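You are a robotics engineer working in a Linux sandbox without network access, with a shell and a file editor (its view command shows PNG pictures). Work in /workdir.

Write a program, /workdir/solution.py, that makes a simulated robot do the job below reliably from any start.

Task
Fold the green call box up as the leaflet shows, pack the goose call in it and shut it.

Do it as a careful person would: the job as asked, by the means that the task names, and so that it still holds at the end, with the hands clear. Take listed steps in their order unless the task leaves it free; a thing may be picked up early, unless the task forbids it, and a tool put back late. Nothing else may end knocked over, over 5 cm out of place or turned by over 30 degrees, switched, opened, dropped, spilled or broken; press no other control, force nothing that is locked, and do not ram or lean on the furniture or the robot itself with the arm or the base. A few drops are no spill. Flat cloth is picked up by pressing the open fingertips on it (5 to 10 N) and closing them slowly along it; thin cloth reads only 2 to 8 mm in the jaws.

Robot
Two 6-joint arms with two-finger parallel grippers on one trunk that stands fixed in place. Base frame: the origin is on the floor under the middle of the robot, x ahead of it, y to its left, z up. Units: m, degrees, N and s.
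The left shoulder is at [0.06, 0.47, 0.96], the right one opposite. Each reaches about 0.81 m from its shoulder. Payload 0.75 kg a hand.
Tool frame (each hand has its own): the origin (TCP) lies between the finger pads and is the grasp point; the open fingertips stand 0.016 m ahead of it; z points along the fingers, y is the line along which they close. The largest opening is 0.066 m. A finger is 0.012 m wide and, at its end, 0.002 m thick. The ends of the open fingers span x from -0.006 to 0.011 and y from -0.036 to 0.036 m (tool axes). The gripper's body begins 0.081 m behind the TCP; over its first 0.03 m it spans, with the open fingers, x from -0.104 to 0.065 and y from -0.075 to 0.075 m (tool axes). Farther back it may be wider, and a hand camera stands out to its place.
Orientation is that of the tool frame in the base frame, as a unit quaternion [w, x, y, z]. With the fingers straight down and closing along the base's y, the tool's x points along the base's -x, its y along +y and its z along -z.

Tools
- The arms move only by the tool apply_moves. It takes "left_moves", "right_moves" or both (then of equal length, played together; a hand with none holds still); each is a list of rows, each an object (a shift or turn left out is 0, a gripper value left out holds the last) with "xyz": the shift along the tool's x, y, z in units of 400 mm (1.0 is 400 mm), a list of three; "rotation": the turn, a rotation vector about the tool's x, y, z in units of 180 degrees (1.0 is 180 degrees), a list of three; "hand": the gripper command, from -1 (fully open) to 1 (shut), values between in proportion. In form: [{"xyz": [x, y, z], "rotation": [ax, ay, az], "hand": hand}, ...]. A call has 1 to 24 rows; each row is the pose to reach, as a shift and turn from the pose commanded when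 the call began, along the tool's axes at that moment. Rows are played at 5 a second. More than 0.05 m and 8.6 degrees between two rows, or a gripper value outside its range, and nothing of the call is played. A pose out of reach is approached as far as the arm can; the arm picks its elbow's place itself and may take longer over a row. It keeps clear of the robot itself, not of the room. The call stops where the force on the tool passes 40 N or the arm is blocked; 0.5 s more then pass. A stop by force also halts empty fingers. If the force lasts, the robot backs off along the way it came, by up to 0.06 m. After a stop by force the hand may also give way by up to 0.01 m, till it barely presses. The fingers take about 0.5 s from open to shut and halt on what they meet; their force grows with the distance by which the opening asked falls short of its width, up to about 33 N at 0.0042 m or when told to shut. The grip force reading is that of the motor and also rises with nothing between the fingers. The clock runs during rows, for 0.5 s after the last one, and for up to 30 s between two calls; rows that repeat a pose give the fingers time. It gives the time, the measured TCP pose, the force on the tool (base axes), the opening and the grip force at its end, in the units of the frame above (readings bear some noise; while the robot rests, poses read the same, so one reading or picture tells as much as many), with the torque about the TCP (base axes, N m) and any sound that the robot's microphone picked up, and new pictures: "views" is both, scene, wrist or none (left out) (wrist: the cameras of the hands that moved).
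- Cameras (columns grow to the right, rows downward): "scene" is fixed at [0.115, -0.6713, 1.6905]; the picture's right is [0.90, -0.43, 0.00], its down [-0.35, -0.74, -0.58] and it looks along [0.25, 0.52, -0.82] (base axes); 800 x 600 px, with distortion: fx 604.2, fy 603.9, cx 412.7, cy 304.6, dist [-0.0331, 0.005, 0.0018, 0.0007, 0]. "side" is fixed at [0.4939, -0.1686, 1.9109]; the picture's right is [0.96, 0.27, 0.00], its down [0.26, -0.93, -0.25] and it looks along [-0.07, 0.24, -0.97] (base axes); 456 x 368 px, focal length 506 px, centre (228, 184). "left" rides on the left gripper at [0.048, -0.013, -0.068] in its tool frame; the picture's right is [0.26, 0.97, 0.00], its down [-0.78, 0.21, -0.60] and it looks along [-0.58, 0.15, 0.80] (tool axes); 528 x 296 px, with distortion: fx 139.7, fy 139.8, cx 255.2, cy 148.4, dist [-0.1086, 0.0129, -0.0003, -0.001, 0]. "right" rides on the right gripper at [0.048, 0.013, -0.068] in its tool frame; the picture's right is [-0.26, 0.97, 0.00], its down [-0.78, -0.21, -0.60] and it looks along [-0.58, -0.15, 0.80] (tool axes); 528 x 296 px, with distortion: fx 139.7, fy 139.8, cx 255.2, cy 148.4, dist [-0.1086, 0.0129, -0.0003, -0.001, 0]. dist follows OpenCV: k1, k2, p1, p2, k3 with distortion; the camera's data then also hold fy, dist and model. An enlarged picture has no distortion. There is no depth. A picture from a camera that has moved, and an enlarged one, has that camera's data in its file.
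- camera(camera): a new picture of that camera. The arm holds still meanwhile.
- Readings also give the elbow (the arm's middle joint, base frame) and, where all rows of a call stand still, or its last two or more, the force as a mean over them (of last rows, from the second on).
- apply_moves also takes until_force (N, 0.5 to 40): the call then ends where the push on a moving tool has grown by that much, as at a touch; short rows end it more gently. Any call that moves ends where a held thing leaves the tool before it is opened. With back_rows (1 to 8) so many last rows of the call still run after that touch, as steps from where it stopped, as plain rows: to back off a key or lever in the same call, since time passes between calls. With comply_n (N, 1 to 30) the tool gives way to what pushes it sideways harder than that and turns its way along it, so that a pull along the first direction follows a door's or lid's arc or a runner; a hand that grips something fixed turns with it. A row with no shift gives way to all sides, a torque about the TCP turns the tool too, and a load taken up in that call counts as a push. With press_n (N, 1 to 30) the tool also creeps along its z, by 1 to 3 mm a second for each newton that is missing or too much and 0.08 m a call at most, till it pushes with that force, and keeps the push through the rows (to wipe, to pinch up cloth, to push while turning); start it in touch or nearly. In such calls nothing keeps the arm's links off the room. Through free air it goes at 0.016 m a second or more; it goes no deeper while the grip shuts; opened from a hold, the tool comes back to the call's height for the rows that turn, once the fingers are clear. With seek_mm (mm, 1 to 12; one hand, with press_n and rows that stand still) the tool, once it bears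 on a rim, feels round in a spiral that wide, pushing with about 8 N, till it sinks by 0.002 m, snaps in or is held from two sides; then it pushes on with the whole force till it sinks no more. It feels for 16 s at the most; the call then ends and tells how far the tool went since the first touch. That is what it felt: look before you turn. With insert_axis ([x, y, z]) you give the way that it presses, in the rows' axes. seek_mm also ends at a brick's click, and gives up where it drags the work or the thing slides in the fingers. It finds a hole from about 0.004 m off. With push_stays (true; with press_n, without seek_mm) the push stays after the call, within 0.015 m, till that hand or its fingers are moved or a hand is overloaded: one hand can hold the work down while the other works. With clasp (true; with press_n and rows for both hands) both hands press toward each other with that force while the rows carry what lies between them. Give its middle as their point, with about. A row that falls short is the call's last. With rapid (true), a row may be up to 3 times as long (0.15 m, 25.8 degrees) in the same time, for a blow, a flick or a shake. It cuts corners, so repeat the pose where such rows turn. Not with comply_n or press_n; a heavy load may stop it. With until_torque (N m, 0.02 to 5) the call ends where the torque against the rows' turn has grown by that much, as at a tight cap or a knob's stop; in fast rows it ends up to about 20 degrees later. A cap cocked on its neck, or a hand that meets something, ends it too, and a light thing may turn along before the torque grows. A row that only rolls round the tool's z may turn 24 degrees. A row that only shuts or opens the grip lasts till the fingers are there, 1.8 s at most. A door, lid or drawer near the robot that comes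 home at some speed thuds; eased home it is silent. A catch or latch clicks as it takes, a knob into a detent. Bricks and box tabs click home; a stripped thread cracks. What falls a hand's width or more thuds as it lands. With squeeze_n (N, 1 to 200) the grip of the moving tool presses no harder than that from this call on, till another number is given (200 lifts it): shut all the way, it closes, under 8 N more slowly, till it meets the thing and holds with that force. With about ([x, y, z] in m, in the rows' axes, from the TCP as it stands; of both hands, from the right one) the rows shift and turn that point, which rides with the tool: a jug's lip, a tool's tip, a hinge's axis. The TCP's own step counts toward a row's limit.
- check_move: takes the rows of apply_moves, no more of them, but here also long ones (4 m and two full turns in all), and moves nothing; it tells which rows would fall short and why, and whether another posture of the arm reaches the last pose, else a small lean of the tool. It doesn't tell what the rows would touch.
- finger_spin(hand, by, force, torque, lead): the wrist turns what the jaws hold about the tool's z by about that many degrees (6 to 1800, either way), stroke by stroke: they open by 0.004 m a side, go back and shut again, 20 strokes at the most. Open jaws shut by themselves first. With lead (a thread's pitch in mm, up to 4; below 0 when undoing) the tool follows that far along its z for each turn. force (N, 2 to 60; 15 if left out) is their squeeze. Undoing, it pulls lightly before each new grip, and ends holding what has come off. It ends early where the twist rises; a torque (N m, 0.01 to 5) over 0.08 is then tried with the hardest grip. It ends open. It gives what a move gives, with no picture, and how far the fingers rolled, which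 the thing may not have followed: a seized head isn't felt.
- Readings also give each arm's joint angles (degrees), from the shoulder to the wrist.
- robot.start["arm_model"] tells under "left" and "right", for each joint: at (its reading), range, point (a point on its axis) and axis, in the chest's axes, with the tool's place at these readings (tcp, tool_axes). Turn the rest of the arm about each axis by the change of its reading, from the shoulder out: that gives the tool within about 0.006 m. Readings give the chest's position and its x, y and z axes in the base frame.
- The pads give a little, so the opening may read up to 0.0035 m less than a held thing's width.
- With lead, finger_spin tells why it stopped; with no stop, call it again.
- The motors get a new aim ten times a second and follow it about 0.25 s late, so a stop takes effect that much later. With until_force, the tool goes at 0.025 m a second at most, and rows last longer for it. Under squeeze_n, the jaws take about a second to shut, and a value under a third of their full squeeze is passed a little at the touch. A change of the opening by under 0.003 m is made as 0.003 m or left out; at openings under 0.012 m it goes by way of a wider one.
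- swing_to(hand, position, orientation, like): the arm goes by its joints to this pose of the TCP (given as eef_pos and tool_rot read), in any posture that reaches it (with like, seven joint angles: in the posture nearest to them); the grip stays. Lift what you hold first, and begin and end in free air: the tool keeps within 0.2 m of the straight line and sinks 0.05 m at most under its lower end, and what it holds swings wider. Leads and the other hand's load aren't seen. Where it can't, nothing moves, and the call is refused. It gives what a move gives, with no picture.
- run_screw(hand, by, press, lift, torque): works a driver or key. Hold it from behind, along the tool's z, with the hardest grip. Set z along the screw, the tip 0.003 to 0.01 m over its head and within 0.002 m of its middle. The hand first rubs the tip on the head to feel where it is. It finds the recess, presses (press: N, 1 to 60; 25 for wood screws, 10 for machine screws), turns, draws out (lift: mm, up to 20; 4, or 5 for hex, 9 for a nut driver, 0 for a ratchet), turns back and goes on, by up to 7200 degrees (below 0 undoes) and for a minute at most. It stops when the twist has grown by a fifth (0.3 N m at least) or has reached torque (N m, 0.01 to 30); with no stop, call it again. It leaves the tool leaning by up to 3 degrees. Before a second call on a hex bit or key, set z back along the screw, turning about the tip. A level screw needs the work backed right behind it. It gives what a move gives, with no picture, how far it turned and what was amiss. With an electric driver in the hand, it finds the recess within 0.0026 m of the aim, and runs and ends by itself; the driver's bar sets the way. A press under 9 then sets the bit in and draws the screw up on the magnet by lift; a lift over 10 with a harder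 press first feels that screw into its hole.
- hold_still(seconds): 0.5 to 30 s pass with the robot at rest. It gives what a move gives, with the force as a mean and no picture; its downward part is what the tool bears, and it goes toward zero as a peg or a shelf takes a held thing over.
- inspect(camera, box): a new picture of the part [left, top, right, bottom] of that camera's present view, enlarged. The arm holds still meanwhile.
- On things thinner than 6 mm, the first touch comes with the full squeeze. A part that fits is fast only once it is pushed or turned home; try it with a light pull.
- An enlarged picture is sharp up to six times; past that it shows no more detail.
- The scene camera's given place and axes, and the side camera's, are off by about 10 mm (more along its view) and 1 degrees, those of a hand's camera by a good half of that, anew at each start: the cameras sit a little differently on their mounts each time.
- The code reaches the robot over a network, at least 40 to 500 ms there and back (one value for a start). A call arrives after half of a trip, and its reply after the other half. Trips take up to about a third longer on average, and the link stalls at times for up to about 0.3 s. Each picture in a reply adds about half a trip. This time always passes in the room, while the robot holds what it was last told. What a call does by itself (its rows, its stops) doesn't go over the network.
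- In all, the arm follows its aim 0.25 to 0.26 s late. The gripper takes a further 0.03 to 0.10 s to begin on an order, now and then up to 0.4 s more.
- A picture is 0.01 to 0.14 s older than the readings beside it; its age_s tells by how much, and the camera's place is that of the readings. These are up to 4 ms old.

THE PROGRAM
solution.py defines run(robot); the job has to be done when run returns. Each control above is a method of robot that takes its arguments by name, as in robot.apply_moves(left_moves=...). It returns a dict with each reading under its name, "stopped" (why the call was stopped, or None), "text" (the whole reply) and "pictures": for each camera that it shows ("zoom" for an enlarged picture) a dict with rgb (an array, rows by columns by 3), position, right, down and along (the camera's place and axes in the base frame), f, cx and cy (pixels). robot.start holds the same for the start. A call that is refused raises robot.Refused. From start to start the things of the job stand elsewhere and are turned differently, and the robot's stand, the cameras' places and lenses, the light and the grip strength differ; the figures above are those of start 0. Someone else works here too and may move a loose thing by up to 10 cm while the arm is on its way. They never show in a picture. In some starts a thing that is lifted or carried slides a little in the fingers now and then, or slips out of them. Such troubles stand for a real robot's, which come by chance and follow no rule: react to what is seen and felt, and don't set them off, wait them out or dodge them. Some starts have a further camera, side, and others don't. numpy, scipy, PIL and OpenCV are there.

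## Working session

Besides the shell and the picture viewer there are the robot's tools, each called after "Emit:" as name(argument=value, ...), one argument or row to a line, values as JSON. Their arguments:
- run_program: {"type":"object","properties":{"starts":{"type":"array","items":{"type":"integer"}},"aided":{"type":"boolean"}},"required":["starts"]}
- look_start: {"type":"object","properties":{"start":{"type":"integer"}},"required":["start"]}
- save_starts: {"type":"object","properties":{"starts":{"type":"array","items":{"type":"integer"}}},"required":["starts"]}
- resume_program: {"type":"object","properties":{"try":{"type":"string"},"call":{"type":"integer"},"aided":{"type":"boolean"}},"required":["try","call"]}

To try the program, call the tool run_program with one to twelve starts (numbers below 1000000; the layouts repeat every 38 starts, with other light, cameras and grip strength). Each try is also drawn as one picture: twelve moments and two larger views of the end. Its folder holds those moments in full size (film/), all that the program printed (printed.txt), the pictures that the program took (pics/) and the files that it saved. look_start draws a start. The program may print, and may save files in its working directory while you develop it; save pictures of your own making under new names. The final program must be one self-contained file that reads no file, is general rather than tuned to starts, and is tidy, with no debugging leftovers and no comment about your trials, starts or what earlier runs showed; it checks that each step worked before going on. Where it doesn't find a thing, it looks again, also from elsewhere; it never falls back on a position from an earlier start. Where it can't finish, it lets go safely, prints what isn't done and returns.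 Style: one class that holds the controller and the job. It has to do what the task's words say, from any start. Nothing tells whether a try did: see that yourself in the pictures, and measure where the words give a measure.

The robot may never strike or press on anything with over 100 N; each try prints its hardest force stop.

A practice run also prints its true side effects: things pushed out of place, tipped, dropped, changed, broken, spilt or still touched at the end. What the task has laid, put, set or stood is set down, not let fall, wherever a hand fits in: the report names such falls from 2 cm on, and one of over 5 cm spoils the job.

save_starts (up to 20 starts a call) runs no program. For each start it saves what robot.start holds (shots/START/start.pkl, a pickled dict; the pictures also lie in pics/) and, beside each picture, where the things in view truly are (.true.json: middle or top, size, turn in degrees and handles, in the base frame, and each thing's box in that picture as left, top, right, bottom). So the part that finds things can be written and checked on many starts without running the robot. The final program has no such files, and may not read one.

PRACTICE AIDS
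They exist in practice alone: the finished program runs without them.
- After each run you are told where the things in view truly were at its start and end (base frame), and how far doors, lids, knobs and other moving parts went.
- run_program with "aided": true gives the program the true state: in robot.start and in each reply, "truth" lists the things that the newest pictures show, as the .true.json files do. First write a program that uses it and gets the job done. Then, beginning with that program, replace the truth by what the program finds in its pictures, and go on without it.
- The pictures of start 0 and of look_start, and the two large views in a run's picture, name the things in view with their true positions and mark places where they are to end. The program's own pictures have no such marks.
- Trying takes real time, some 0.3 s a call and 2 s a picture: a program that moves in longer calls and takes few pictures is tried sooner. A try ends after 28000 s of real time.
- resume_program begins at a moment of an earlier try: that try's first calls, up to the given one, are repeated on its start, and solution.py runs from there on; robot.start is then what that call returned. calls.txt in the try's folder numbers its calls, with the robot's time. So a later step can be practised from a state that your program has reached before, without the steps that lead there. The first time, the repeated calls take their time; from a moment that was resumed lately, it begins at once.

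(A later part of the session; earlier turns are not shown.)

Emit:
run_program(
  starts=[2,12,21,36],
  aided=true,
)

```text
start 2: the program crashed; ended at 587 s after 299 calls; force stops 2, the hardest at 40 N; side effects: goose call was dropped, not set down; goose call was let fall 8 cm into its place; picture: runs/048_start2/film.png
truly, at the start (base frame, m): green call box middle [0.263, 0.156, 0.741], turned -91.0 degrees; goose call middle [0.381, -0.222, 0.756], turned -96.0 degrees; green call box inside top [0.267, 0.156, 0.743], turned -91.0 degrees; green call box right back ear middle [0.342, 0.037, 0.741], turned to 0.0 degrees (shut 90.0, open 0.0); green call box right inner wall middle [0.26, -0.04, 0.741], turned to -0.0 degrees (shut 90.0, open 0.0); green call box right wall top middle [0.26, -0.007, 0.741], turned to -0.0 degrees (shut 90.0, open 0.0); green call box right lid wing middle [0.424, 0.044, 0.741], turned to 0.0 degrees (shut 90.0, open 0.0); green call box right outer wall middle [0.261, 0.027, 0.741], turned to -0.0 degrees (shut 90.0, open 0.0); green call box left back ear middle [0.346, 0.272, 0.741], turned to 0.0 degrees (shut 90.0, open 0.0); green call box right front ear middle [0.181, 0.04, 0.741], turned to -0.0 degrees (shut 90.0, open 0.0); green call box back wall middle [0.345, 0.154, 0.741], turned to -0.0 degrees (shut 90.0, open 0.0); green call box left lid wing middle [0.427, 0.262, 0.741], turned to 0.0 degrees (shut 90.0, open 0.0); green call box left outer wall middle [0.265, 0.285, 0.741], turned to -0.0 degrees (shut 90.0, open 0.0); green call box lid middle [0.425, 0.153, 0.741], turned to -0.0 degrees (shut 90.0, open 0.0); green call box left wall top middle [0.266, 0.319, 0.741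], turned to -0.0 degrees (shut 90.0, open 0.0); green call box left inner wall middle [0.266, 0.352, 0.741], turned to -0.0 degrees (shut 90.0, open 0.0)
truly, at the end (base frame, m): green call box middle [0.302, 0.039, 0.741], turned -123.0 degrees; goose call middle [0.187, -0.141, 0.756], turned -80.0 degrees; green call box inside top [0.305, 0.036, 0.743], turned -123.0 degrees; green call box left inner wall middle [0.367, 0.138, 0.807], turned to 50.3 degrees (shut 90.0, open 0.0); green call box left wall top middle [0.38, 0.158, 0.786], turned to 50.5 degrees (shut 90.0, open 0.0); green call box left lid wing middle [0.416, 0.094, 0.851], turned to 7.1 degrees (shut 90.0, open 0.0); green call box left front ear middle [0.328, 0.135, 0.772], turned to 89.4 degrees (shut 90.0, open 0.0); green call box left outer wall middle [0.368, 0.14, 0.762], turned to 42.8 degrees (shut 90.0, open 0.0); green call box left back ear middle [0.381, 0.097, 0.774], turned to 95.6 degrees (shut 90.0, open 0.0); green call box right lid wing middle [0.295, -0.087, 0.852], turned to 15.5 degrees (shut 90.0, open 0.0); green call box tuck flap middle [0.348, 0.009, 0.918], turned to 56.3 degrees (shut 90.0, open 0.0); green call box lid middle [0.359, 0.001, 0.851], turned to 2.4 degrees (shut 90.0, open 0.0); green call box front wall middle [0.257, 0.068, 0.772], turned to 86.2 degrees (shut 90.0, open 0.0); green call box back wall middle [0.349, 0.008, 0.772], turned to 80.1 degrees (shut 90.0, open 0.0); green call box right wall top middle [0.227, -0.076, 0.792], turned to 38.2 degrees (shut 90.0, open 0.0); green call box right inner wall middle [0.241, -0.054, 0.809], turned to 64.3 degrees (shut 90.0, open 0.0)
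truly, parts that move: green call box right back ear turns from 90 (shut) to 0 (open) degrees: 0 at the start, -8.1 to 160.3 on the way, 95.2 at the end; green call box right inner wall turns from 90 (shut) to 0 (open) degrees: -0 at the start, -0 to 114.2 on the way, 64.3 at the end; green call box right wall top turns from 90 (shut) to 0 (open) degrees: -0 at the start, -0.3 to 75.1 on the way, 38.2 at the end; green call box right lid wing turns from 90 (shut) to 0 (open) degrees: 0 at the start, 0 to 46.5 on the way, 15.5 at the end; green call box right outer wall turns from 90 (shut) to 0 (open) degrees: -0 at the start, -0 to 90.7 on the way, 50.4 at the end; green call box left back ear turns from 90 (shut) to 0 (open) degrees: 0 at the start, -8.1 to 161.5 on the way, 95.6 at the end; green call box right front ear turns from 90 (shut) to 0 (open) degrees: -0 at the start, -27.3 to 172 on the way, 89.7 at the end; green call box back wall turns from 90 (shut) to 0 (open) degrees: -0 at the start, -0 to 140.1 on the way, 80.1 at the end
Traceback (most recent call last):
  File "solution.py", line 1259, in run
    f(); c.mark(n)
    ~^^
  File "solution.py", line 1246, in pack
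    centre,heading=c.find_call(centre); turn,lean=c.grasp_for((centre,heading))
                   ~~~~~~~~~~~^^^^^^^^
  File "solution.py", line 994, in find_call
    raise Trouble('the goose call is not to be seen')
<run_path>.Trouble: the goose call is not to be seen

start 12: the program crashed; ended at 241 s after 137 calls; force stops 1, the hardest at 40 N; side effects: call box is still touched; picture: runs/048_start12/film.png
truly, at the start (base frame, m): green call box middle [0.292, 0.061, 0.741], turned -62.0 degrees; goose call middle [0.472, -0.143, 0.756], turned -78.0 degrees; green call box inside top [0.296, 0.063, 0.743], turned -62.0 degrees; green call box right inner wall middle [0.385, -0.111, 0.741], turned to -0.0 degrees (shut 90.0, open 0.0); green call box right front ear middle [0.277, -0.08, 0.741], turned to -0.0 degrees (shut 90.0, open 0.0); green call box right wall top middle [0.37, -0.082, 0.741], turned to -0.0 degrees (shut 90.0, open 0.0); green call box right outer wall middle [0.354, -0.052, 0.741], turned to -0.0 degrees (shut 90.0, open 0.0); green call box right back ear middle [0.419, -0.004, 0.741], turned to 0.0 degrees (shut 90.0, open 0.0); green call box front wall middle [0.22, 0.022, 0.741], turned to 0.0 degrees (shut 90.0, open 0.0); green call box left outer wall middle [0.231, 0.175, 0.741], turned to -0.0 degrees (shut 90.0, open 0.0); green call box left back ear middle [0.307, 0.203, 0.741], turned to 0.0 degrees (shut 90.0, open 0.0); green call box back wall middle [0.365, 0.1, 0.741], turned to -0.0 degrees (shut 90.0, open 0.0); green call box left wall top middle [0.215, 0.205, 0.741], turned to -0.0 degrees (shut 90.0, open 0.0); green call box left front ear middle [0.165, 0.126, 0.741], turned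 to -0.0 degrees (shut 90.0, open 0.0); green call box left inner wall middle [0.199, 0.234, 0.741], turned to -0.0 degrees (shut 90.0, open 0.0); green call box right lid wing middle [0.487, 0.043, 0.741], turned to 0.0 degrees (shut 90.0, open 0.0)
truly, at the end (base frame, m): green call box middle [0.336, 0.057, 0.741], turned 0.0 degrees; goose call middle [0.586, -0.271, 0.756], turned -90.0 degrees; green call box inside top [0.336, 0.061, 0.743], turned 0.0 degrees; green call box front wall middle [0.336, -0.024, 0.749], turned to 13.9 degrees (shut 90.0, open 0.0); green call box back wall middle [0.336, 0.139, 0.742], turned to 0.3 degrees (shut 90.0, open 0.0); green call box right front ear middle [0.453, -0.023, 0.749], turned to 0.4 degrees (shut 90.0, open 0.0); green call box right outer wall middle [0.465, 0.057, 0.742], turned to 0.2 degrees (shut 90.0, open 0.0); green call box right back ear middle [0.454, 0.137, 0.742], turned to 0.3 degrees (shut 90.0, open 0.0); green call box right wall top middle [0.499, 0.057, 0.742], turned to -0.0 degrees (shut 90.0, open 0.0); green call box lid middle [0.337, 0.219, 0.747], turned to 6.0 degrees (shut 90.0, open 0.0); green call box left outer wall middle [0.207, 0.058, 0.742], turned to 0.4 degrees (shut 90.0, open 0.0); green call box left back ear middle [0.219, 0.138, 0.742], turned to 0.3 degrees (shut 90.0, open 0.0); green call box left front ear middle [0.218, -0.022, 0.749], turned to 0.2 degrees (shut 90.0, open 0.0); green call box right lid wing middle [0.446, 0.219, 0.747], turned to 0.2 degrees (shut 90.0, open 0.0); green call box right inner wall middle [0.532, 0.056, 0.742], turned to -0.0 degrees (shut 90.0, open 0.0); green call box left wall top middle [0.173, 0.058, 0.742], turned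 to -0.1 degrees (shut 90.0, open 0.0)
truly, parts that move: green call box right inner wall turns from 90 (shut) to 0 (open) degrees: -0 at the start, -0 to -0 on the way, -0 at the end; green call box right front ear turns from 90 (shut) to 0 (open) degrees: -0 at the start, -0.1 to 0.5 on the way, 0.4 at the end; green call box right wall top turns from 90 (shut) to 0 (open) degrees: -0 at the start, -0 to -0 on the way, -0 at the end; green call box right outer wall turns from 90 (shut) to 0 (open) degrees: -0 at the start, -0 to 0.5 on the way, 0.2 at the end; green call box right back ear turns from 90 (shut) to 0 (open) degrees: 0 at the start, 0 to 0.3 on the way, 0.3 at the end; green call box front wall turns from 90 (shut) to 0 (open) degrees: 0 at the start, 0 to 33 on the way, 13.9 at the end; green call box left outer wall turns from 90 (shut) to 0 (open) degrees: -0 at the start, -0 to 0.4 on the way, 0.4 at the end; green call box left back ear turns from 90 (shut) to 0 (open) degrees: 0 at the start, 0 to 0.3 on the way, 0.3 at the end
Traceback (most recent call last):
  File "solution.py", line 1259, in run
    f(); c.mark(n)
    ~^^
  File "solution.py", line 842, in fold_front
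    self.get_under(FRONT, WALL - 0.5, 13, 22)
    ~~~~~~~~~~~~~~^^^^^^^^^^^^^^^^^^^^^^^^^^^
  File "solution.py", line 818, in get_under
    raise Trouble('no fingertip gets under the blank')
<run_path>.Trouble: no fingertip gets under the blank

start 21: the program crashed; ended at 210 s after 130 calls; force stops 1, the hardest at 40 N; side effects: call box is still touched; picture: runs/048_start21/film.png
truly, at the start (base frame, m): green call box middle [0.341, 0.029, 0.741], turned -77.0 degrees; goose call middle [0.399, -0.267, 0.756], turned -81.0 degrees; green call box inside top [0.345, 0.03, 0.743], turned -77.0 degrees; green call box left outer wall middle [0.312, 0.155, 0.741], turned to -0.0 degrees (shut 90.0, open 0.0); green call box left back ear middle [0.393, 0.162, 0.741], turned to 0.0 degrees (shut 90.0, open 0.0); green call box back wall middle [0.421, 0.048, 0.741], turned to -0.0 degrees (shut 90.0, open 0.0); green call box left wall top middle [0.304, 0.188, 0.741], turned to -0.0 degrees (shut 90.0, open 0.0); green call box left front ear middle [0.236, 0.125, 0.741], turned to -0.0 degrees (shut 90.0, open 0.0); green call box front wall middle [0.262, 0.011, 0.741], turned to 0.0 degrees (shut 90.0, open 0.0); green call box left inner wall middle [0.296, 0.22, 0.741], turned to -0.0 degrees (shut 90.0, open 0.0); green call box right front ear middle [0.29, -0.104, 0.741], turned to -0.0 degrees (shut 90.0, open 0.0); green call box right wall top middle [0.379, -0.129, 0.741], turned to -0.0 degrees (shut 90.0, open 0.0); green call box right outer wall middle [0.371, -0.096, 0.741], turned to -0.0 degrees (shut 90.0, open 0.0); green call box right inner wall middle [0.387, -0.161, 0.741], turned to -0.0 degrees (shut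 90.0, open 0.0); green call box left lid wing middle [0.474, 0.173, 0.741], turned to 0.0 degrees (shut 90.0, open 0.0); green call box lid middle [0.499, 0.067, 0.741], turned to -0.0 degrees (shut 90.0, open 0.0)
truly, at the end (base frame, m): green call box middle [0.34, 0.048, 0.741], turned 4.0 degrees; goose call middle [0.575, -0.276, 0.756], turned -91.0 degrees; green call box inside top [0.339, 0.052, 0.743], turned 4.0 degrees; green call box front wall middle [0.345, -0.032, 0.749], turned to 15.0 degrees (shut 90.0, open 0.0); green call box back wall middle [0.334, 0.13, 0.742], turned to 0.0 degrees (shut 90.0, open 0.0); green call box right front ear middle [0.462, -0.022, 0.749], turned to 0.2 degrees (shut 90.0, open 0.0); green call box right outer wall middle [0.468, 0.058, 0.742], turned to 0.2 degrees (shut 90.0, open 0.0); green call box right back ear middle [0.451, 0.137, 0.742], turned to 0.3 degrees (shut 90.0, open 0.0); green call box lid middle [0.328, 0.21, 0.742], turned to -0.0 degrees (shut 90.0, open 0.0); green call box right wall top middle [0.502, 0.06, 0.742], turned to -0.0 degrees (shut 90.0, open 0.0); green call box left outer wall middle [0.211, 0.039, 0.742], turned to 0.2 degrees (shut 90.0, open 0.0); green call box left back ear middle [0.217, 0.12, 0.742], turned to 0.2 degrees (shut 90.0, open 0.0); green call box left front ear middle [0.228, -0.039, 0.749], turned to 0.3 degrees (shut 90.0, open 0.0); green call box right lid wing middle [0.437, 0.218, 0.742], turned to 0.3 degrees (shut 90.0, open 0.0); green call box right inner wall middle [0.535, 0.063, 0.742], turned to -0.0 degrees (shut 90.0, open 0.0); green call box left wall top middle [0.177, 0.037, 0.742], turned to -0.0 degrees (shut 90.0, open 0.0)
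truly, parts that move: green call box left outer wall turns from 90 (shut) to 0 (open) degrees: -0 at the start, -0 to 0.2 on the way, 0.2 at the end; green call box left back ear turns from 90 (shut) to 0 (open) degrees: 0 at the start, 0 to 0.2 on the way, 0.2 at the end; green call box back wall turns from 90 (shut) to 0 (open) degrees: -0 at the start, -0 to 0.1 on the way, 0 at the end; green call box left wall top turns from 90 (shut) to 0 (open) degrees: -0 at the start, -0 to -0 on the way, -0 at the end; green call box left front ear turns from 90 (shut) to 0 (open) degrees: -0 at the start, -0 to 0.3 on the way, 0.3 at the end; green call box front wall turns from 90 (shut) to 0 (open) degrees: 0 at the start, 0 to 35.4 on the way, 15 at the end; green call box left inner wall turns from 90 (shut) to 0 (open) degrees: -0 at the start, -0 to -0 on the way, 0 at the end; green call box right front ear turns from 90 (shut) to 0 (open) degrees: -0 at the start, -0.1 to 0.2 on the way, 0.2 at the end
Traceback (most recent call last):
  File "solution.py", line 1259, in run
    f(); c.mark(n)
    ~^^
  File "solution.py", line 842, in fold_front
    self.get_under(FRONT, WALL - 0.5, 13, 22)
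    ~~~~~~~~~~~~~~^^^^^^^^^^^^^^^^^^^^^^^^^^^
  File "solution.py", line 818, in get_under
    raise Trouble('no fingertip gets under the blank')
<run_path>.Trouble: no fingertip gets under the blank

start 36: the program crashed; ended at 302 s after 148 calls; force stops 2, the hardest at 40 N; side effects: none; picture: runs/048_start36/film.png
truly, at the start (base frame, m): green call box middle [0.306, 0.215, 0.741], turned -85.0 degrees; goose call middle [0.458, 0.012, 0.756], turned 174.0 degrees; green call box inside top [0.31, 0.215, 0.743], turned -85.0 degrees; green call box right inner wall middle [0.324, 0.02, 0.741], turned to -0.0 degrees (shut 90.0, open 0.0); green call box right wall top middle [0.321, 0.053, 0.741], turned to -0.0 degrees (shut 90.0, open 0.0); green call box right outer wall middle [0.318, 0.086, 0.741], turned to -0.0 degrees (shut 90.0, open 0.0); green call box right front ear middle [0.236, 0.091, 0.741], turned to -0.0 degrees (shut 90.0, open 0.0); green call box right back ear middle [0.397, 0.105, 0.741], turned to 0.0 degrees (shut 90.0, open 0.0); green call box left back ear middle [0.376, 0.339, 0.741], turned to 0.0 degrees (shut 90.0, open 0.0); green call box front wall middle [0.225, 0.208, 0.741], turned to 0.0 degrees (shut 90.0, open 0.0); green call box right lid wing middle [0.478, 0.121, 0.741], turned to 0.0 degrees (shut 90.0, open 0.0); green call box left outer wall middle [0.295, 0.343, 0.741], turned to -0.0 degrees (shut 90.0, open 0.0); green call box left wall top middle [0.292, 0.377, 0.741], turned to -0.0 degrees (shut 90.0, open 0.0); green call box left inner wall middle [0.289, 0.41, 0.741], turned to -0.0 degrees (shut 90.0, open 0.0); green call box left lid wing middle [0.458, 0.338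, 0.741], turned to 0.0 degrees (shut 90.0, open 0.0); green call box back wall middle [0.388, 0.222, 0.741], turned to -0.0 degrees (shut 90.0, open 0.0)
truly, at the end (base frame, m): green call box middle [0.337, 0.077, 0.742], turned 3.0 degrees; goose call middle [0.586, -0.272, 0.756], turned 89.0 degrees; green call box inside top [0.337, 0.081, 0.743], turned 3.0 degrees; green call box front wall middle [0.342, -0.005, 0.742], turned to 0.0 degrees (shut 90.0, open 0.0); green call box back wall middle [0.333, 0.159, 0.742], turned to -0.0 degrees (shut 90.0, open 0.0); green call box right front ear middle [0.459, 0.003, 0.742], turned to 0.0 degrees (shut 90.0, open 0.0); green call box right outer wall middle [0.466, 0.084, 0.742], turned to 0.0 degrees (shut 90.0, open 0.0); green call box right back ear middle [0.451, 0.164, 0.742], turned to 0.2 degrees (shut 90.0, open 0.0); green call box right wall top middle [0.5, 0.086, 0.742], turned to -0.2 degrees (shut 90.0, open 0.0); green call box left outer wall middle [0.209, 0.07, 0.742], turned to -0.0 degrees (shut 90.0, open 0.0); green call box left front ear middle [0.224, -0.01, 0.742], turned to 0.2 degrees (shut 90.0, open 0.0); green call box lid middle [0.329, 0.239, 0.742], turned to 0.0 degrees (shut 90.0, open 0.0); green call box left back ear middle [0.216, 0.151, 0.742], turned to 0.3 degrees (shut 90.0, open 0.0); green call box right inner wall middle [0.533, 0.087, 0.742], turned to 0.2 degrees (shut 90.0, open 0.0); green call box right lid wing middle [0.438, 0.245, 0.742], turned to 0.2 degrees (shut 90.0, open 0.0); green call box left wall top middle [0.175, 0.068, 0.742], turned to 0.0 degrees (shut 90.0, open 0.0)
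truly, parts that move: green call box right inner wall turns from 90 (shut) to 0 (open) degrees: -0 at the start, -0 to 0.2 on the way, 0.2 at the end; green call box right wall top turns from 90 (shut) to 0 (open) degrees: -0 at the start, -0.3 to -0 on the way, -0.2 at the end; green call box right outer wall turns from 90 (shut) to 0 (open) degrees: -0 at the start, -0 to 0.1 on the way, 0 at the end; green call box right front ear turns from 90 (shut) to 0 (open) degrees: -0 at the start, -0.1 to -0 on the way, 0 at the end; green call box right back ear turns from 90 (shut) to 0 (open) degrees: 0 at the start, 0 to 0.2 on the way, 0.2 at the end; green call box left back ear turns from 90 (shut) to 0 (open) degrees: 0 at the start, 0 to 0.3 on the way, 0.3 at the end; green call box front wall turns from 90 (shut) to 0 (open) degrees: 0 at the start, 0 to 0.1 on the way, 0 at the end; green call box right lid wing turns from 90 (shut) to 0 (open) degrees: 0 at the start, 0 to 0.2 on the way, 0.2 at the end
Traceback (most recent call last):
  File "solution.py", line 1259, in run
    f(); c.mark(n)
    ~^^
  File "solution.py", line 842, in fold_front
    self.get_under(FRONT, WALL - 0.5, 13, 22)
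    ~~~~~~~~~~~~~~^^^^^^^^^^^^^^^^^^^^^^^^^^^
  File "solution.py", line 818, in get_under
    raise Trouble('no fingertip gets under the blank')
<run_path>.Trouble: no fingertip gets under the blank
```

```bash
cd /workdir && for s in 12 36; do d=runs/048_start$s; echo $d; grep -E 'offset|look' $d/out.txt; sed -n '/== turned/,$p' $d/out.txt | cut -c1-130 | head -52; done
```

```text
runs/048_start12
offset [-0.97 -0.27 0.14 1.93 2.30 -0.87] [-1.89 -0.29 0.59 4.62 1.20 -1.27]
  look 0.97 [-4.2 0.5 0.8] {}
  look 0.94 [-4.4 1.1 0.8] {}
  look 0.96 [-5.0 0.7 0.6] {}
== turned call 68 t=82
#69 L[281 -2 70] e[1 -1 -0] R[-6 22 72] e[-1 -0 2] |
#70 R[-4 21 16] e[1 -1 1] |
#71 R[-6 20 7] e[-1 -2 1] F[-5 -1 25] | box=(334,58,741,89)
#72 L[279 2 10] e[1 2 0] |
#73 L[276 1 2] e[13 -1 -0] F[19 6 21] |
#74 L[224 3 110] e[-4 3 -2] |
#75 L[277 1 13] e[-1 1 -1] |
#76 L[272 -1 2] e[14 -2 0] F[16 9 16] |
#77 L[272 1 2] e[9 0 0] F[17 4 16] |
#78 L[224 5 112] e[-4 5 -0] |
#79 L[279 1 13] e[0 1 -0] |
#80 L[274 -2 2] e[16 -3 0] F[21 5 18] |
#81 L[273 -2 2] e[11 -3 -0] F[17 2 16] |
#82 L[230 -0 111] e[2 -0 -1] | B=10 Lid=26 T=8
#83 L[278 1 15] e[-0 0 1] | B=0 Lid=5 T=0
#84 L[272 -3 2] e[14 -4 0] F[15 4 14] |
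#85 L[271 -0 2] e[8 -1 -0] F[15 2 17] |
#86 L[226 3 111] e[-2 3 -1] | B=16 Lid=22 T=3
#87 L[279 1 14] e[1 1 1] | B=0 Lid=5 T=1
#88 L[270 -4 2] e[12 -5 0] F[13 4 12] |
#89 L[272 1 2] e[9 -0 0] F[15 2 15] | box=(334,59,741,89)
#90 L[226 4 110] e[-2 3 -2] | B=15 Lid=23 T=3
#91 L[279 2 14] e[1 2 1] | B=0 Lid=5 T=1
#92 L[271 -2 2] e[13 -3 0] | box=(335,59,741,89) stopped in row 10 (left hand): the force on the tool passed its limit at 40 N (th
#93 |
#94 | box=(335,59,742,89)
#95 L[282 -2 92] e[0 -2 2] R[-4 23 91] e[1 1 1] |
#96 L[327 19 176] e[1 1 -1] R[-147 -19 200] e[2 -1 1] |
  look 0.96 [-5.0 0.7 0.6] {}
== loose call 100 t=150
#101 R[-135 23 71] e[-0 1 1] |
#102 L[2 -22 70] e[-3 0 0] |
#103 L[3 -21 15] e[-2 1 0] |
#104 L[5 -19 6] e[-0 3 -1] F[5 3 24] | box=(335,59,741,89)
#105 R[-123 21 10] e[1 -1 1] |
#106 R[-116 28 2] e[-7 7 1] F[-20 -10 20] |
#107 R[-89 6 34] e[14 -16 1] |
#108 R[-124 24 14] e[-0 2 0] |
#109 R[-111 31 3] e[-7 9 1] F[-15 -9 11] |
#110 R[-115 24 2] e[-6 3 1] F[-21 -12 21] |
#111 R[-106 22 24] e[-3 0 -9] F[-13 -0 -10] | F=20
#112 R[-123 25 15] e[1 3 1] | F=3
#113 R[-110 30 2] e[-6 9 1] F[-14 -7 12] |
#114 R[-114 25 2] e[-5 3 0] F[-21 -12 19] |
#115 R[-92 6 26] e[12 -16 -8] | F=33 Lid=6
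#116 R[-125 23 15] e[-1 1 2] | F=12
#117 R[-110 30 2] e[-6 9 1] |
#118 R[-115 24 2] e[-6 3 1] F[-20 -11 19] |
#119 R[-93 6 27] e[10 -16 -7] | F=33 box=(335,58,741,89)
#120 R[-124 24 14] e[0 2 1] | F=13
#121 R[-110 30 3] e[-6 8 1] |
runs/048_start36
offset [-1.02 0.25 -0.54 2.74 2.52 -0.31] [-2.07 -0.51 0.86 4.87 1.06 -1.89]
  look 1.00 [-5.8 0.6 0.2] {}
  look 1.00 [-5.9 1.2 -0.2] {}
  look 1.00 [-5.8 1.5 -0.2] {}
  look 1.00 [-5.5 1.7 0.0] {}
  look 1.00 [-5.9 0.7 -0.1] {}
== turned call 85 t=140
#86 L[281 1 71] e[1 1 1] R[-6 20 70] e[-1 -2 -0] |
#87 R[-5 20 14] e[0 -2 -1] |
#88 R[-5 20 8] e[0 -2 2] F[-6 -4 26] | box=(342,54,741,94)
#89 L[279 1 10] e[1 1 1] | box=(343,55,741,94)
#90 L[273 -1 1] e[10 -2 -0] F[17 9 17] |
#91 L[225 3 111] e[-3 3 -1] |
#92 L[279 0 13] e[1 -0 -0] |
#93 L[267 -4 1] e[9 -5 -0] |
#94 L[270 0 2] e[7 -1 -0] F[14 7 15] |
#95 L[226 4 113] e[-2 4 1] |
#96 L[279 0 15] e[1 0 1] |
#97 L[266 -2 2] e[8 -3 -0] F[14 6 14] |
#98 L[269 1 1] e[7 0 -0] F[17 6 16] |
#99 L[225 3 111] e[-4 3 -1] |
#100 L[277 -0 14] e[-1 -0 0] |
#101 L[271 -3 2] e[14 -4 -0] | box=(343,56,741,94) stopped in row 10 (left hand): the force on the tool passed its limit at 40 N (
#102 |
#103 |
#104 L[282 -2 90] e[-0 -2 0] R[-4 24 93] e[1 2 3] |
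#105 L[326 -5 177] e[1 0 0] R[-147 -31 200] e[2 -0 -0] |
  look 1.00 [-5.9 0.7 -0.1] {}
== loose call 109 t=195
#110 R[-135 23 72] e[-0 1 2] |
#111 L[3 -22 71] e[-2 -0 1] |
#112 L[4 -22 15] e[-1 -0 -0] |
#113 L[7 -21 5] e[2 1 -1] F[4 1 21] |
#114 R[-126 22 9] e[-2 1 -0] |
#115 R[-116 29 3] e[-8 8 1] F[-17 -9 16] |
#116 R[-111 24 3] e[-8 2 -31] | stopped in row 4 (left hand): the force on the tool passed its limit at 40 N (the readings are fro
#117 | box=(343,56,742,94)
#118 |
#119 R[-126 24 13] e[-1 2 -1] |
#120 R[-111 31 3] e[-8 9 1] F[-12 -7 11] |
#121 R[-114 26 3] e[-5 5 1] F[-16 -10 16] |
#122 R[-82 1 33] e[20 -21 -1] | box=(341,74,742,94)
#123 R[-124 24 14] e[0 2 1] |
#124 R[-111 30 3] e[-7 9 1] |
#125 R[-114 26 3] e[-5 5 1] F[-16 -11 16] |
#126 R[-80 -3 33] e[22 -25 -0] | box=(338,76,742,93)
#127 R[-126 25 14] e[-2 3 0] |
#128 R[-111 31 3] e[-7 9 1] F[-12 -8 11] |
#129 R[-115 25 3] e[-6 4 1] F[-15 -10 16] |
#130 R[-85 4 33] e[18 -19 -0] | box=(337,77,742,93)
#131 R[-125 22 13] e[-1 -0 -0] |
#132 R[-110 30 3] e[-6 8 1] F[-11 -8 9] |
#133 R[-114 26 3] e[-5 4 1] F[-16 -11 16] |
#134 R[-82 0 33] e[20 -22 -1] |
#135 R[-125 24 13] e[-1 1 -0] |
#136 R[-111 31 3] e[-8 9 1] F[-11 -7 10] |
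#137 R[-115 26 3] e[-6 4 1] F[-16 -13 18] |
#138 R[-80 -4 33] e[23 -26 -1] |
```

```bash
cd /workdir && d=runs/048_start2; grep -E 'offset' $d/out.txt; sed -n '/== under/,/== wings/p' $d/out.txt | sed 's/ the force on the tool.*//' | cut -c1-165 | grep -v '|$' | head -120
```

```text
offset [-0.78 -0.13 0.11 1.30 0.51 1.20] [0.37 0.21 -0.36 -0.33 -0.27 2.81]
== under call 106 t=163
#107 R[-98 24 22] e[-3 2 -2] | F=28
#108 R[-75 25 41] e[-1 3 2] | F=59
#109 R[-46 17 50] e[7 -5 5] | F=98
#110 R[-24 14 40] e[7 -8 -0] | F=128
#111 R[-15 14 30] e[4 -7 -1] F[-21 -10 20] | F=145 Lfe=-20 Rfe=-20
#112 L[64 -21 96] e[-1 1 0] R[-13 15 29] e[6 -7 -2] g0.0 | F=148 Lfe=-27 Lid=4 Rfe=-27 Ro=1
== front call 112 t=171
#115 L[270 -4 2] e[16 -5 -0] | F=147 stopped in row 4 (left hand):
#116 | Lfe=-26 Rfe=-26
#117 | F=145 Lfe=-25 Rfe=-25 box=(334,67,741,89)
#118 L[178 -2 87] e[1 -2 -0] | B=21 Lfe=-22 Lid=18 Rfe=-22 Ro=0 T=2 box=(336,66,743,90,1)
#119 L[54 -1 143] e[0 -1 -1] | B=80 F=144 Lfe=-20 Lid=16 Rfe=-20 T=1 box=(336,66,741,90)
#120 L[236 -22 25] e[1 0 0] g0.0 | B=34 F=142 Lfe=-18 Lid=6 Rfe=-18 box=(336,67,741,90)
== lid call 120 t=189
#121 L[111 -21 24] e[1 1 -1] g0.0 | B=32 F=144 Lfe=-20 Lid=38 Rfe=-20 T=16 box=(345,59,741,90)
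#122 L[10 -22 35] e[-0 -0 -0] g0.0 F[13 6 15] | B=137 Lbe=-2 Lid=-26 Rbe=-2 T=12
== both call 122 t=194
#123 | B=140 Lbe=-8 Lid=-30 Rbe=-8
#124 L[75 -21 48] e[-1 1 -1] g0.0 R[-70 22 41] e[1 -0 0] g0.0 | B=82 F=87 Lbe=0 Lfe=-12 Lid=-2 Rbe=0 Rfe=-12 box=(338,60,741,89)
  look 0.84 [-0.9 3.9 -0.4] {}
== walls call 130 t=230
#132 R[-52 30 26] e[-0 -0 -2] g1.9 | B=80 F=90 box=(338,61,741,89)
#133 R[-52 31 28] e[-1 1 -0] g1.9 | F=89 box=(384,-3,743,1,1)
#134 R[-49 29 102] e[2 -1 2] | F=87 box=(384,-3,741,1)
  look 1.03 [0.1 1.5 0.2] {}
== faced call 139 t=247
#144 L[79 117 15] e[-2 -0 -0] g0.0 | Lbe=1
#145 L[27 114 16] e[-0 -0 1] g0.0 | B=91 Lbe=62
#146 L[25 78 18] e[1 -4 3] g0.0 | B=77 Lbe=124
#147 L[46 68 20] e[9 1 4] g0.0 | B=69 Lbe=160
#148 | B=68 Lbe=162 box=(385,-2,741,1)
#149 L[21 104 15] e[-1 0 -0] g0.0 | Lbe=96
#152 L[-27 114 15] e[-0 -0 -0] g0.0 | F=91 Lfe=58
#153 L[-30 77 15] e[-7 -5 -0] g0.0 | F=81 Lfe=140
#154 L[-46 64 14] e[-9 -4 -1] g0.0 | F=73 Lfe=172
#155 | F=72
#156 L[-22 104 15] e[0 0 0] g0.0 | Lfe=103
#158 L[-24 178 117] e[-2 -1 0] g0.0 R[-6 14 114] e[-1 -1 1] g0.0 | box=(384,-3,741,1)
  look 1.09 [0.3 1.8 0.3] {'left front ear': (110, 103, 14), 'left back ear': (104, 96, 3)}
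== earsL call 163 t=309
#168 R[82 119 15] e[1 2 0] g0.0 | B=71 Rbe=3
#169 R[26 113 15] e[-1 -2 -0] g0.0 | B=91 Rbe=65
#170 R[23 79 19] e[-1 -3 4] g0.0 | B=77 Rbe=124
#171 R[44 70 19] e[7 3 4] g0.0 | B=69 Rbe=158 box=(384,-4,741,1)
#172 | Rbe=160 box=(385,-4,741,1)
#173 R[21 105 13] e[-1 1 -2] g0.0 | Rbe=96
#175 R[-82 127 13] e[-1 9 -2] g0.0 F[-15 22 18] | B=70 F=73 Rfe=-21 box=(390,1,741,1)
#176 R[-26 114 15] e[1 -0 0] g0.0 | F=85 Rfe=48 box=(391,1,741,1)
#177 R[-30 77 13] e[-6 -5 -1] g0.0 | F=79 Rfe=142
#178 R[-42 64 14] e[-5 -3 -1] g0.0 | F=71 Rfe=172
#180 R[-22 102 14] e[-0 -2 -1] g0.0 | Rfe=103
#182 L[-5 14 116] e[0 -1 3] g0.0 R[-21 180 115] e[2 1 -2] g0.0 | box=(389,2,741,1)
  look 0.99 [-0.5 2.3 0.5] {'left front ear': (111, 103, 4), 'left back ear': (104, 96, 2), 'right front ear': (116, 103, 12)}
== earsR call 187 t=373
#189 R[-53 41 32] e[-2 1 -1] g1.9 | F=90 box=(387,1,741,1)
#190 R[-53 42 33] e[-1 2 -2] g1.9 | F=89 box=(398,-3,742,-10,1)
#191 L[5 266 71] e[2 1 1] g0.0 | F=88 box=(398,-3,743,-11,1)
#192 L[3 256 17] e[0 1 -1] g0.0 R[-53 48 44] e[-2 -1 -2] g1.9 | F=89 Ro=12 box=(398,-4,762,-10,12)
#193 L[5 206 16] e[2 1 -2] g0.0 | box=(398,-5,762,-10,12)
#194 R[-51 42 32] e[1 2 -1] g1.9 F[1 -1 18] | F=90 Li=6 Lo=12 Lt=7 Ro=1 box=(401,-5,742,-12)
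#195 L[2 120 101] e[-1 -1 -0] | Lo=73
#196 L[6 54 82] e[3 0 2] | Lfe=104 Li=11 Lo=91 Lt=59 box=(401,-5,741,-12)
#197 R[-52 41 100] e[-0 1 0] | Li=10 Rbe=95 Ro=0 box=(400,-6,741,-12)
#198 R[-10 124 111] e[-0 -1 1] g0.0 | Li=9 Lt=58 box=(400,-8,741,-12)
#200 R[7 75 47] e[-4 -1 -3] g0.0 | B=91 F=88 Lfe=103 Li=8 Lt=57 Rbe=101 Rfe=104 box=(403,-10,741,-9)
#201 L[5 52 54] e[1 -0 0] | Lfe=102 Li=18 Lo=90 Lt=93
#202 L[14 71 39] e[9 10 2] | Lbe=90 Lfe=90 Li=58 Lo=89 Lt=98 Rbe=103 Rfe=105 box=(408,-12,742,-13)
#203 L[13 74 36] e[9 2 8] | Lbe=89 Lfe=89 Li=70 Lt=93 Rfe=104 Ro=1 box=(408,-12,741,-13)
#204 L[6 88 42] e[2 -6 10] g14.5 | Li=88 Lt=80 Rbe=100 Ro=2 box=(405,-7,745,-11,2)
#205 L[5 88 42] e[2 -6 10] g14.9 | Li=89 Lt=79 box=(405,-6,745,-11,2)
#206 L[7 89 31] e[4 -5 11] g16.2 F[-7 4 24] | Li=90 Rbe=97 Rfe=101 Ro=1 box=(405,-6,741,-12)
#207 L[5 96 102] e[2 1 2] | Li=51 Lo=52 Lt=51 Rbe=95 Rfe=99 box=(405,-5,741,-11)
#208 R[-8 124 108] e[2 -1 -2] g0.0 | Rbe=94 Rfe=97
#209 L[-2 83 72] e[3 1 -2] g0.0 | B=82 Li=57 Lo=50 Lt=58
#210 L[-2 82 67] e[3 0 2] g0.0 F[-4 -1 18] | F=87 Lbe=95 Li=62 Lo=53 Lt=56
#211 L[-5 113 110] e[-0 3 0] g0.0 | Lbe=96 Li=51 Lo=51 Lt=51
#212 L[-57 167 199] e[-1 1 -0] R[32 274 202] e[2 -3 2] | T=13
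  look 0.93 [0.4 2.7 -0.3] {'left back ear': (90, 96, 4), 'left top': (92, 51, 4), 'left inner': (86, 51, 4), 'right front ear': (116, 97, 4)}
== sideL call 216 t=425
#218 L[-52 41 32] e[-0 1 -1] g1.9 | F=89 Lo=42 box=(404,-4,741,-12)
#219 L[-51 42 35] e[1 2 0] g1.9 | B=80 F=88 box=(400,-3,743,10,2)
#220 R[4 266 71] e[1 1 2] g0.0 | F=87 box=(400,-2,743,10,2)
#221 L[-52 51 44] e[-1 2 -2] g1.9 R[2 255 19] e[-1 0 1] g0.0 | B=79 F=89 box=(397,0,763,9,13)
#222 R[1 204 17] e[-2 -1 -1] g0.0 | box=(397,1,763,9,13)
#223 L[-51 42 32] e[1 2 -1] g1.9 F[-1 5 17] | F=90 Ri=7 Ro=14 Rt=8 box=(401,-1,742,11)
#224 R[1 118 102] e[-1 -3 1] | Ri=6 Ro=76 Rt=7
#225 R[6 54 81] e[2 -0 1] | Rfe=101 Ri=11 Ro=91 Rt=61 box=(401,-1,741,11)
#226 R[6 54 54] e[3 2 0] | Rbe=95 Rfe=102 Ri=40 Ro=90 Rt=72
#227 R[5 62 37] e[2 0 1] | Rbe=94 Rfe=101 Ri=63 Rt=75
#228 R[5 74 26] e[2 2 -0] | B=80 Rfe=96 Ri=90 Rt=72 box=(401,0,741,12)
#229 R[0 95 25] e[-2 0 -7] g8.3 F[14 -13 -13] | Rbe=90 Rfe=90 Ri=111 Rt=69 box=(399,-2,742,10)
#230 R[-0 95 26] e[-3 0 -6] g8.7 F[12 -11 -12] | Ri=114 Rt=66 box=(399,-2,742,10,1)
#231 R[1 95 16] e[-2 0 -4] g9.0 | box=(399,-2,741,10)
#232 R[3 94 102] e[0 -1 2] | Rbe=88 Ri=64 Ro=51 Rt=38 box=(399,-3,742,10)
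#233 R[-6 82 73] e[-1 0 -0] g0.0 | Ri=72 Ro=50 Rt=42
#234 R[-6 80 68] e[-1 -2 2] g0.0 F[1 -2 18] | F=89 Rbe=98 Ri=78 Ro=54 Rt=40 box=(399,-3,741,10)
#235 R[-5 109 111] e[-0 -1 1] g0.0 | F=90 Rbe=96 Ri=64 Ro=51 Rt=38 box=(399,-3,742,10)
#236 L[-53 39 102] e[-2 -1 2] | F=88 box=(399,-3,741,10)
  look 0.78 [0.4 3.1 0.4] {'left top': (91, 51, 4), 'left inner': (85, 51, 4), 'right top': (92, 38, 3), 'right inner': (86, 64, 4)}
== sideR call 241 t=468
#243 L[-52 40 31] e[-1 0 -2] g1.9 | F=89 Lo=41 Ro=50
#244 L[-51 40 32] e[0 0 -1] g1.9 F[1 -0 20] | F=90 box=(354,18,742,0)
#246 R[60 72 120] e[-0 -1 -1] g1.9 | B=85 F=92 Lid=-4 box=(354,18,743,0,2)
#247 R[61 72 116] e[1 0 -6] g1.9 F[-4 3 16] | B=87 F=90 Lid=-5 box=(354,17,741,-1)
#248 L[-56 40 106] e[1 0 3] | F=88 box=(354,17,742,-1)
#249 L[-21 361 206] e[-4 1 2] | B=86 Lid=-4
== held call 249 t=490
#252 L[38 115 119] e[8 8 -2] | B=85 Lw=25 Lid=-3 box=(346,13,742,4)
#253 L[40 84 120] e[13 11 -2] | B=84 Lw=23 Rw=3 box=(338,7,742,9)
#254 L[57 62 118] e[12 9 -1] | Lw=13 Lid=-2 box=(339,7,742,8)
#255 | B=83 Rw=2
#256 L[23 170 122] e[-0 0 0] | B=81 Lw=9 Lid=1 Rbe=95 Rw=1 Ro=49 box=(342,13,742,3)
== wingL call 256 t=511
#257 L[1 211 247] e[-2 1 5] | F=86
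#258 L[48 23 251] e[1 -2 2] | B=80
#259 L[70 25 190] e[1 0 1] g2.2 F[-12 12 -0] | B=78 Lid=4 T=4 box=(341,14,742,1,1)
#260 L[68 25 179] e[0 -0 1] g1.9 R[71 73 110] e[-1 1 -9] g2.1 | B=73 Lid=3 T=55 box=(338,16,744,0,3)
#261 L[65 23 149] e[-2 -2 -2] g1.9 R[75 74 105] e[-2 2 -11] g1.9 | Lid=1 T=114 box=(331,15,749,0,8)
#262 L[40 22 177] e[-2 -3 1] g1.9 R[57 75 112] e[-3 3 -9] g1.9 | B=74 Lid=8 T=66 box=(335,15,742,0)
```

```bash
cd /workdir && cut -c1-175 runs/040_start8/out.txt | sed -n '8,50p'; grep -l click runs/*/out.txt; grep -h click runs/03[4-9]*/out.txt | cut -c1-200
```

```text
#114 R[-51 42 31] e[1 2 -2] g1.9 F[-2 4 17] | Li=6 Lo=13 Lt=7 Ro=1 Rt=1 box=(399,-3,742,-12)
#115 L[0 118 103] e[-2 -3 1] | Lo=74
#116 L[6 56 81] e[2 2 0] | Lfe=105 Li=12 Lo=91 Lt=58 box=(399,-3,741,-12)
#117 R[-52 39 100] e[-1 -1 0] | Li=10 Ro=0 box=(398,-5,741,-12)
#118 R[-9 125 111] e[1 0 1] g0.0 | Lfe=104 Li=9 Lt=56 box=(398,-8,741,-12)
#119 R[24 78 71] e[-0 2 -1] g0.0 |
#120 R[4 76 46] e[-7 -0 -4] g0.0 | B=91 F=89 Lfe=103 Li=8 Lt=55 Rbe=100 box=(400,-10,741,-10)
#121 L[5 52 55] e[2 -1 1] | Li=15 Lo=90 Lt=95
#122 L[4 61 37] e[1 -0 0] | Lbe=91 Lfe=91 Li=48 Lo=89 Lt=98
#123 L[3 68 28] e[-0 -5 2] | Lbe=90 Lfe=90 Li=63 Rfe=102
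#124 L[2 88 33] e[-2 -6 1] g8.2 F[13 -14 -8] | Li=111 Lo=90 Lt=69 Rbe=95 Rfe=98 Ro=1 box=(400,-5,742,-10,1)
#125 L[1 89 33] e[-2 -6 1] g8.8 F[13 -14 -7] | Rbe=94 box=(400,-4,742,-10,1)
#126 L[-1 90 16] e[-4 -5 -4] g9.5 | Li=99 Lt=81 Rbe=93 Rfe=97 box=(400,-4,741,-10) heard: click
#127 L[3 94 102] e[0 -1 2] | Li=98
#128 R[-11 123 111] e[-1 -2 1] g0.0 | Rbe=92
#129 L[-5 82 71] e[0 -0 -3] g0.0 |
#130 L[-6 82 63] e[-1 -0 -2] g0.0 F[-4 1 18] | Li=85 Lt=94
#131 L[-5 111 110] e[0 1 0] g0.0 F[11 -3 -8] | Ro=0 Rt=0 box=(397,2,741,-10)
== sideL call 132 t=347
#133 L[-50 39 100] e[1 -1 0] R[8 388 205] e[0 2 1] |
#134 L[-53 40 31] e[-1 0 -2] g1.9 | box=(396,2,741,-10)
#135 L[-52 40 33] e[-0 0 -1] g1.9 F[9 -13 -8] | F=90 box=(400,-1,744,10)
#136 R[4 267 70] e[1 2 0] g0.0 |
#137 L[-53 49 43] e[-1 0 -3] g1.9 F[7 -10 -7] R[8 251 25] e[5 -4 7] g0.0 F[-7 -1 14] | box=(399,2,763,10,13)
#138 R[5 205 19] e[2 0 1] g0.0 | box=(399,3,763,10,13)
#139 L[-50 42 31] e[1 2 -2] g1.9 F[-0 3 14] | Ri=8 Ro=14 Rt=9 box=(402,2,742,11)
#140 R[2 119 102] e[-1 -2 0] | Ri=6 Ro=76 Rt=7
#141 R[5 56 82] e[2 2 1] | Ri=11 Ro=90 Rt=58
#142 R[4 55 52] e[1 2 -1] | Rbe=93 Ri=10 Rt=97
#143 R[4 63 38] e[1 1 1] | Ri=34 Rt=99 box=(402,2,741,11)
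#144 R[3 75 26] e[-0 3 -1] | Rfe=94 Ri=60 box=(402,2,742,12)
#145 R[-1 95 29] e[-3 0 -3] g8.2 F[12 -12 -11] | B=90 Rbe=90 Rfe=90 Ri=111 Rt=69 box=(401,0,742,10)
#146 R[-1 95 29] e[-4 0 -3] g8.6 F[9 -9 -11] |
#147 R[-1 96 14] e[-4 1 -6] g9.2 | Ri=98 Rt=82 box=(401,0,741,10) heard: click
#148 R[4 95 102] e[1 0 2] | Ri=97 box=(401,0,742,10)
#149 R[-5 84 73] e[0 1 -1] g0.0 |
#150 R[-7 84 62] e[-2 2 -3] g0.0 F[-7 2 15] | Ri=85 Rt=94 box=(401,0,741,10)
#151 R[-4 111 110] e[1 1 -0] g0.0 F[12 -4 -9] | Rfe=89 box=(401,0,742,10)
#152 L[-52 40 100] e[-0 -0 0] | box=(401,0,741,10)
== sideR call 153 t=389
runs/039_start8/out.txt
runs/040_start8/out.txt
#129 L[1 91 26] e[-2 -4 0] g9.0 F[-3 -0 11] | Li=100 Lt=80 Rfe=107 box=(398,-11,741,-11) heard: click
```

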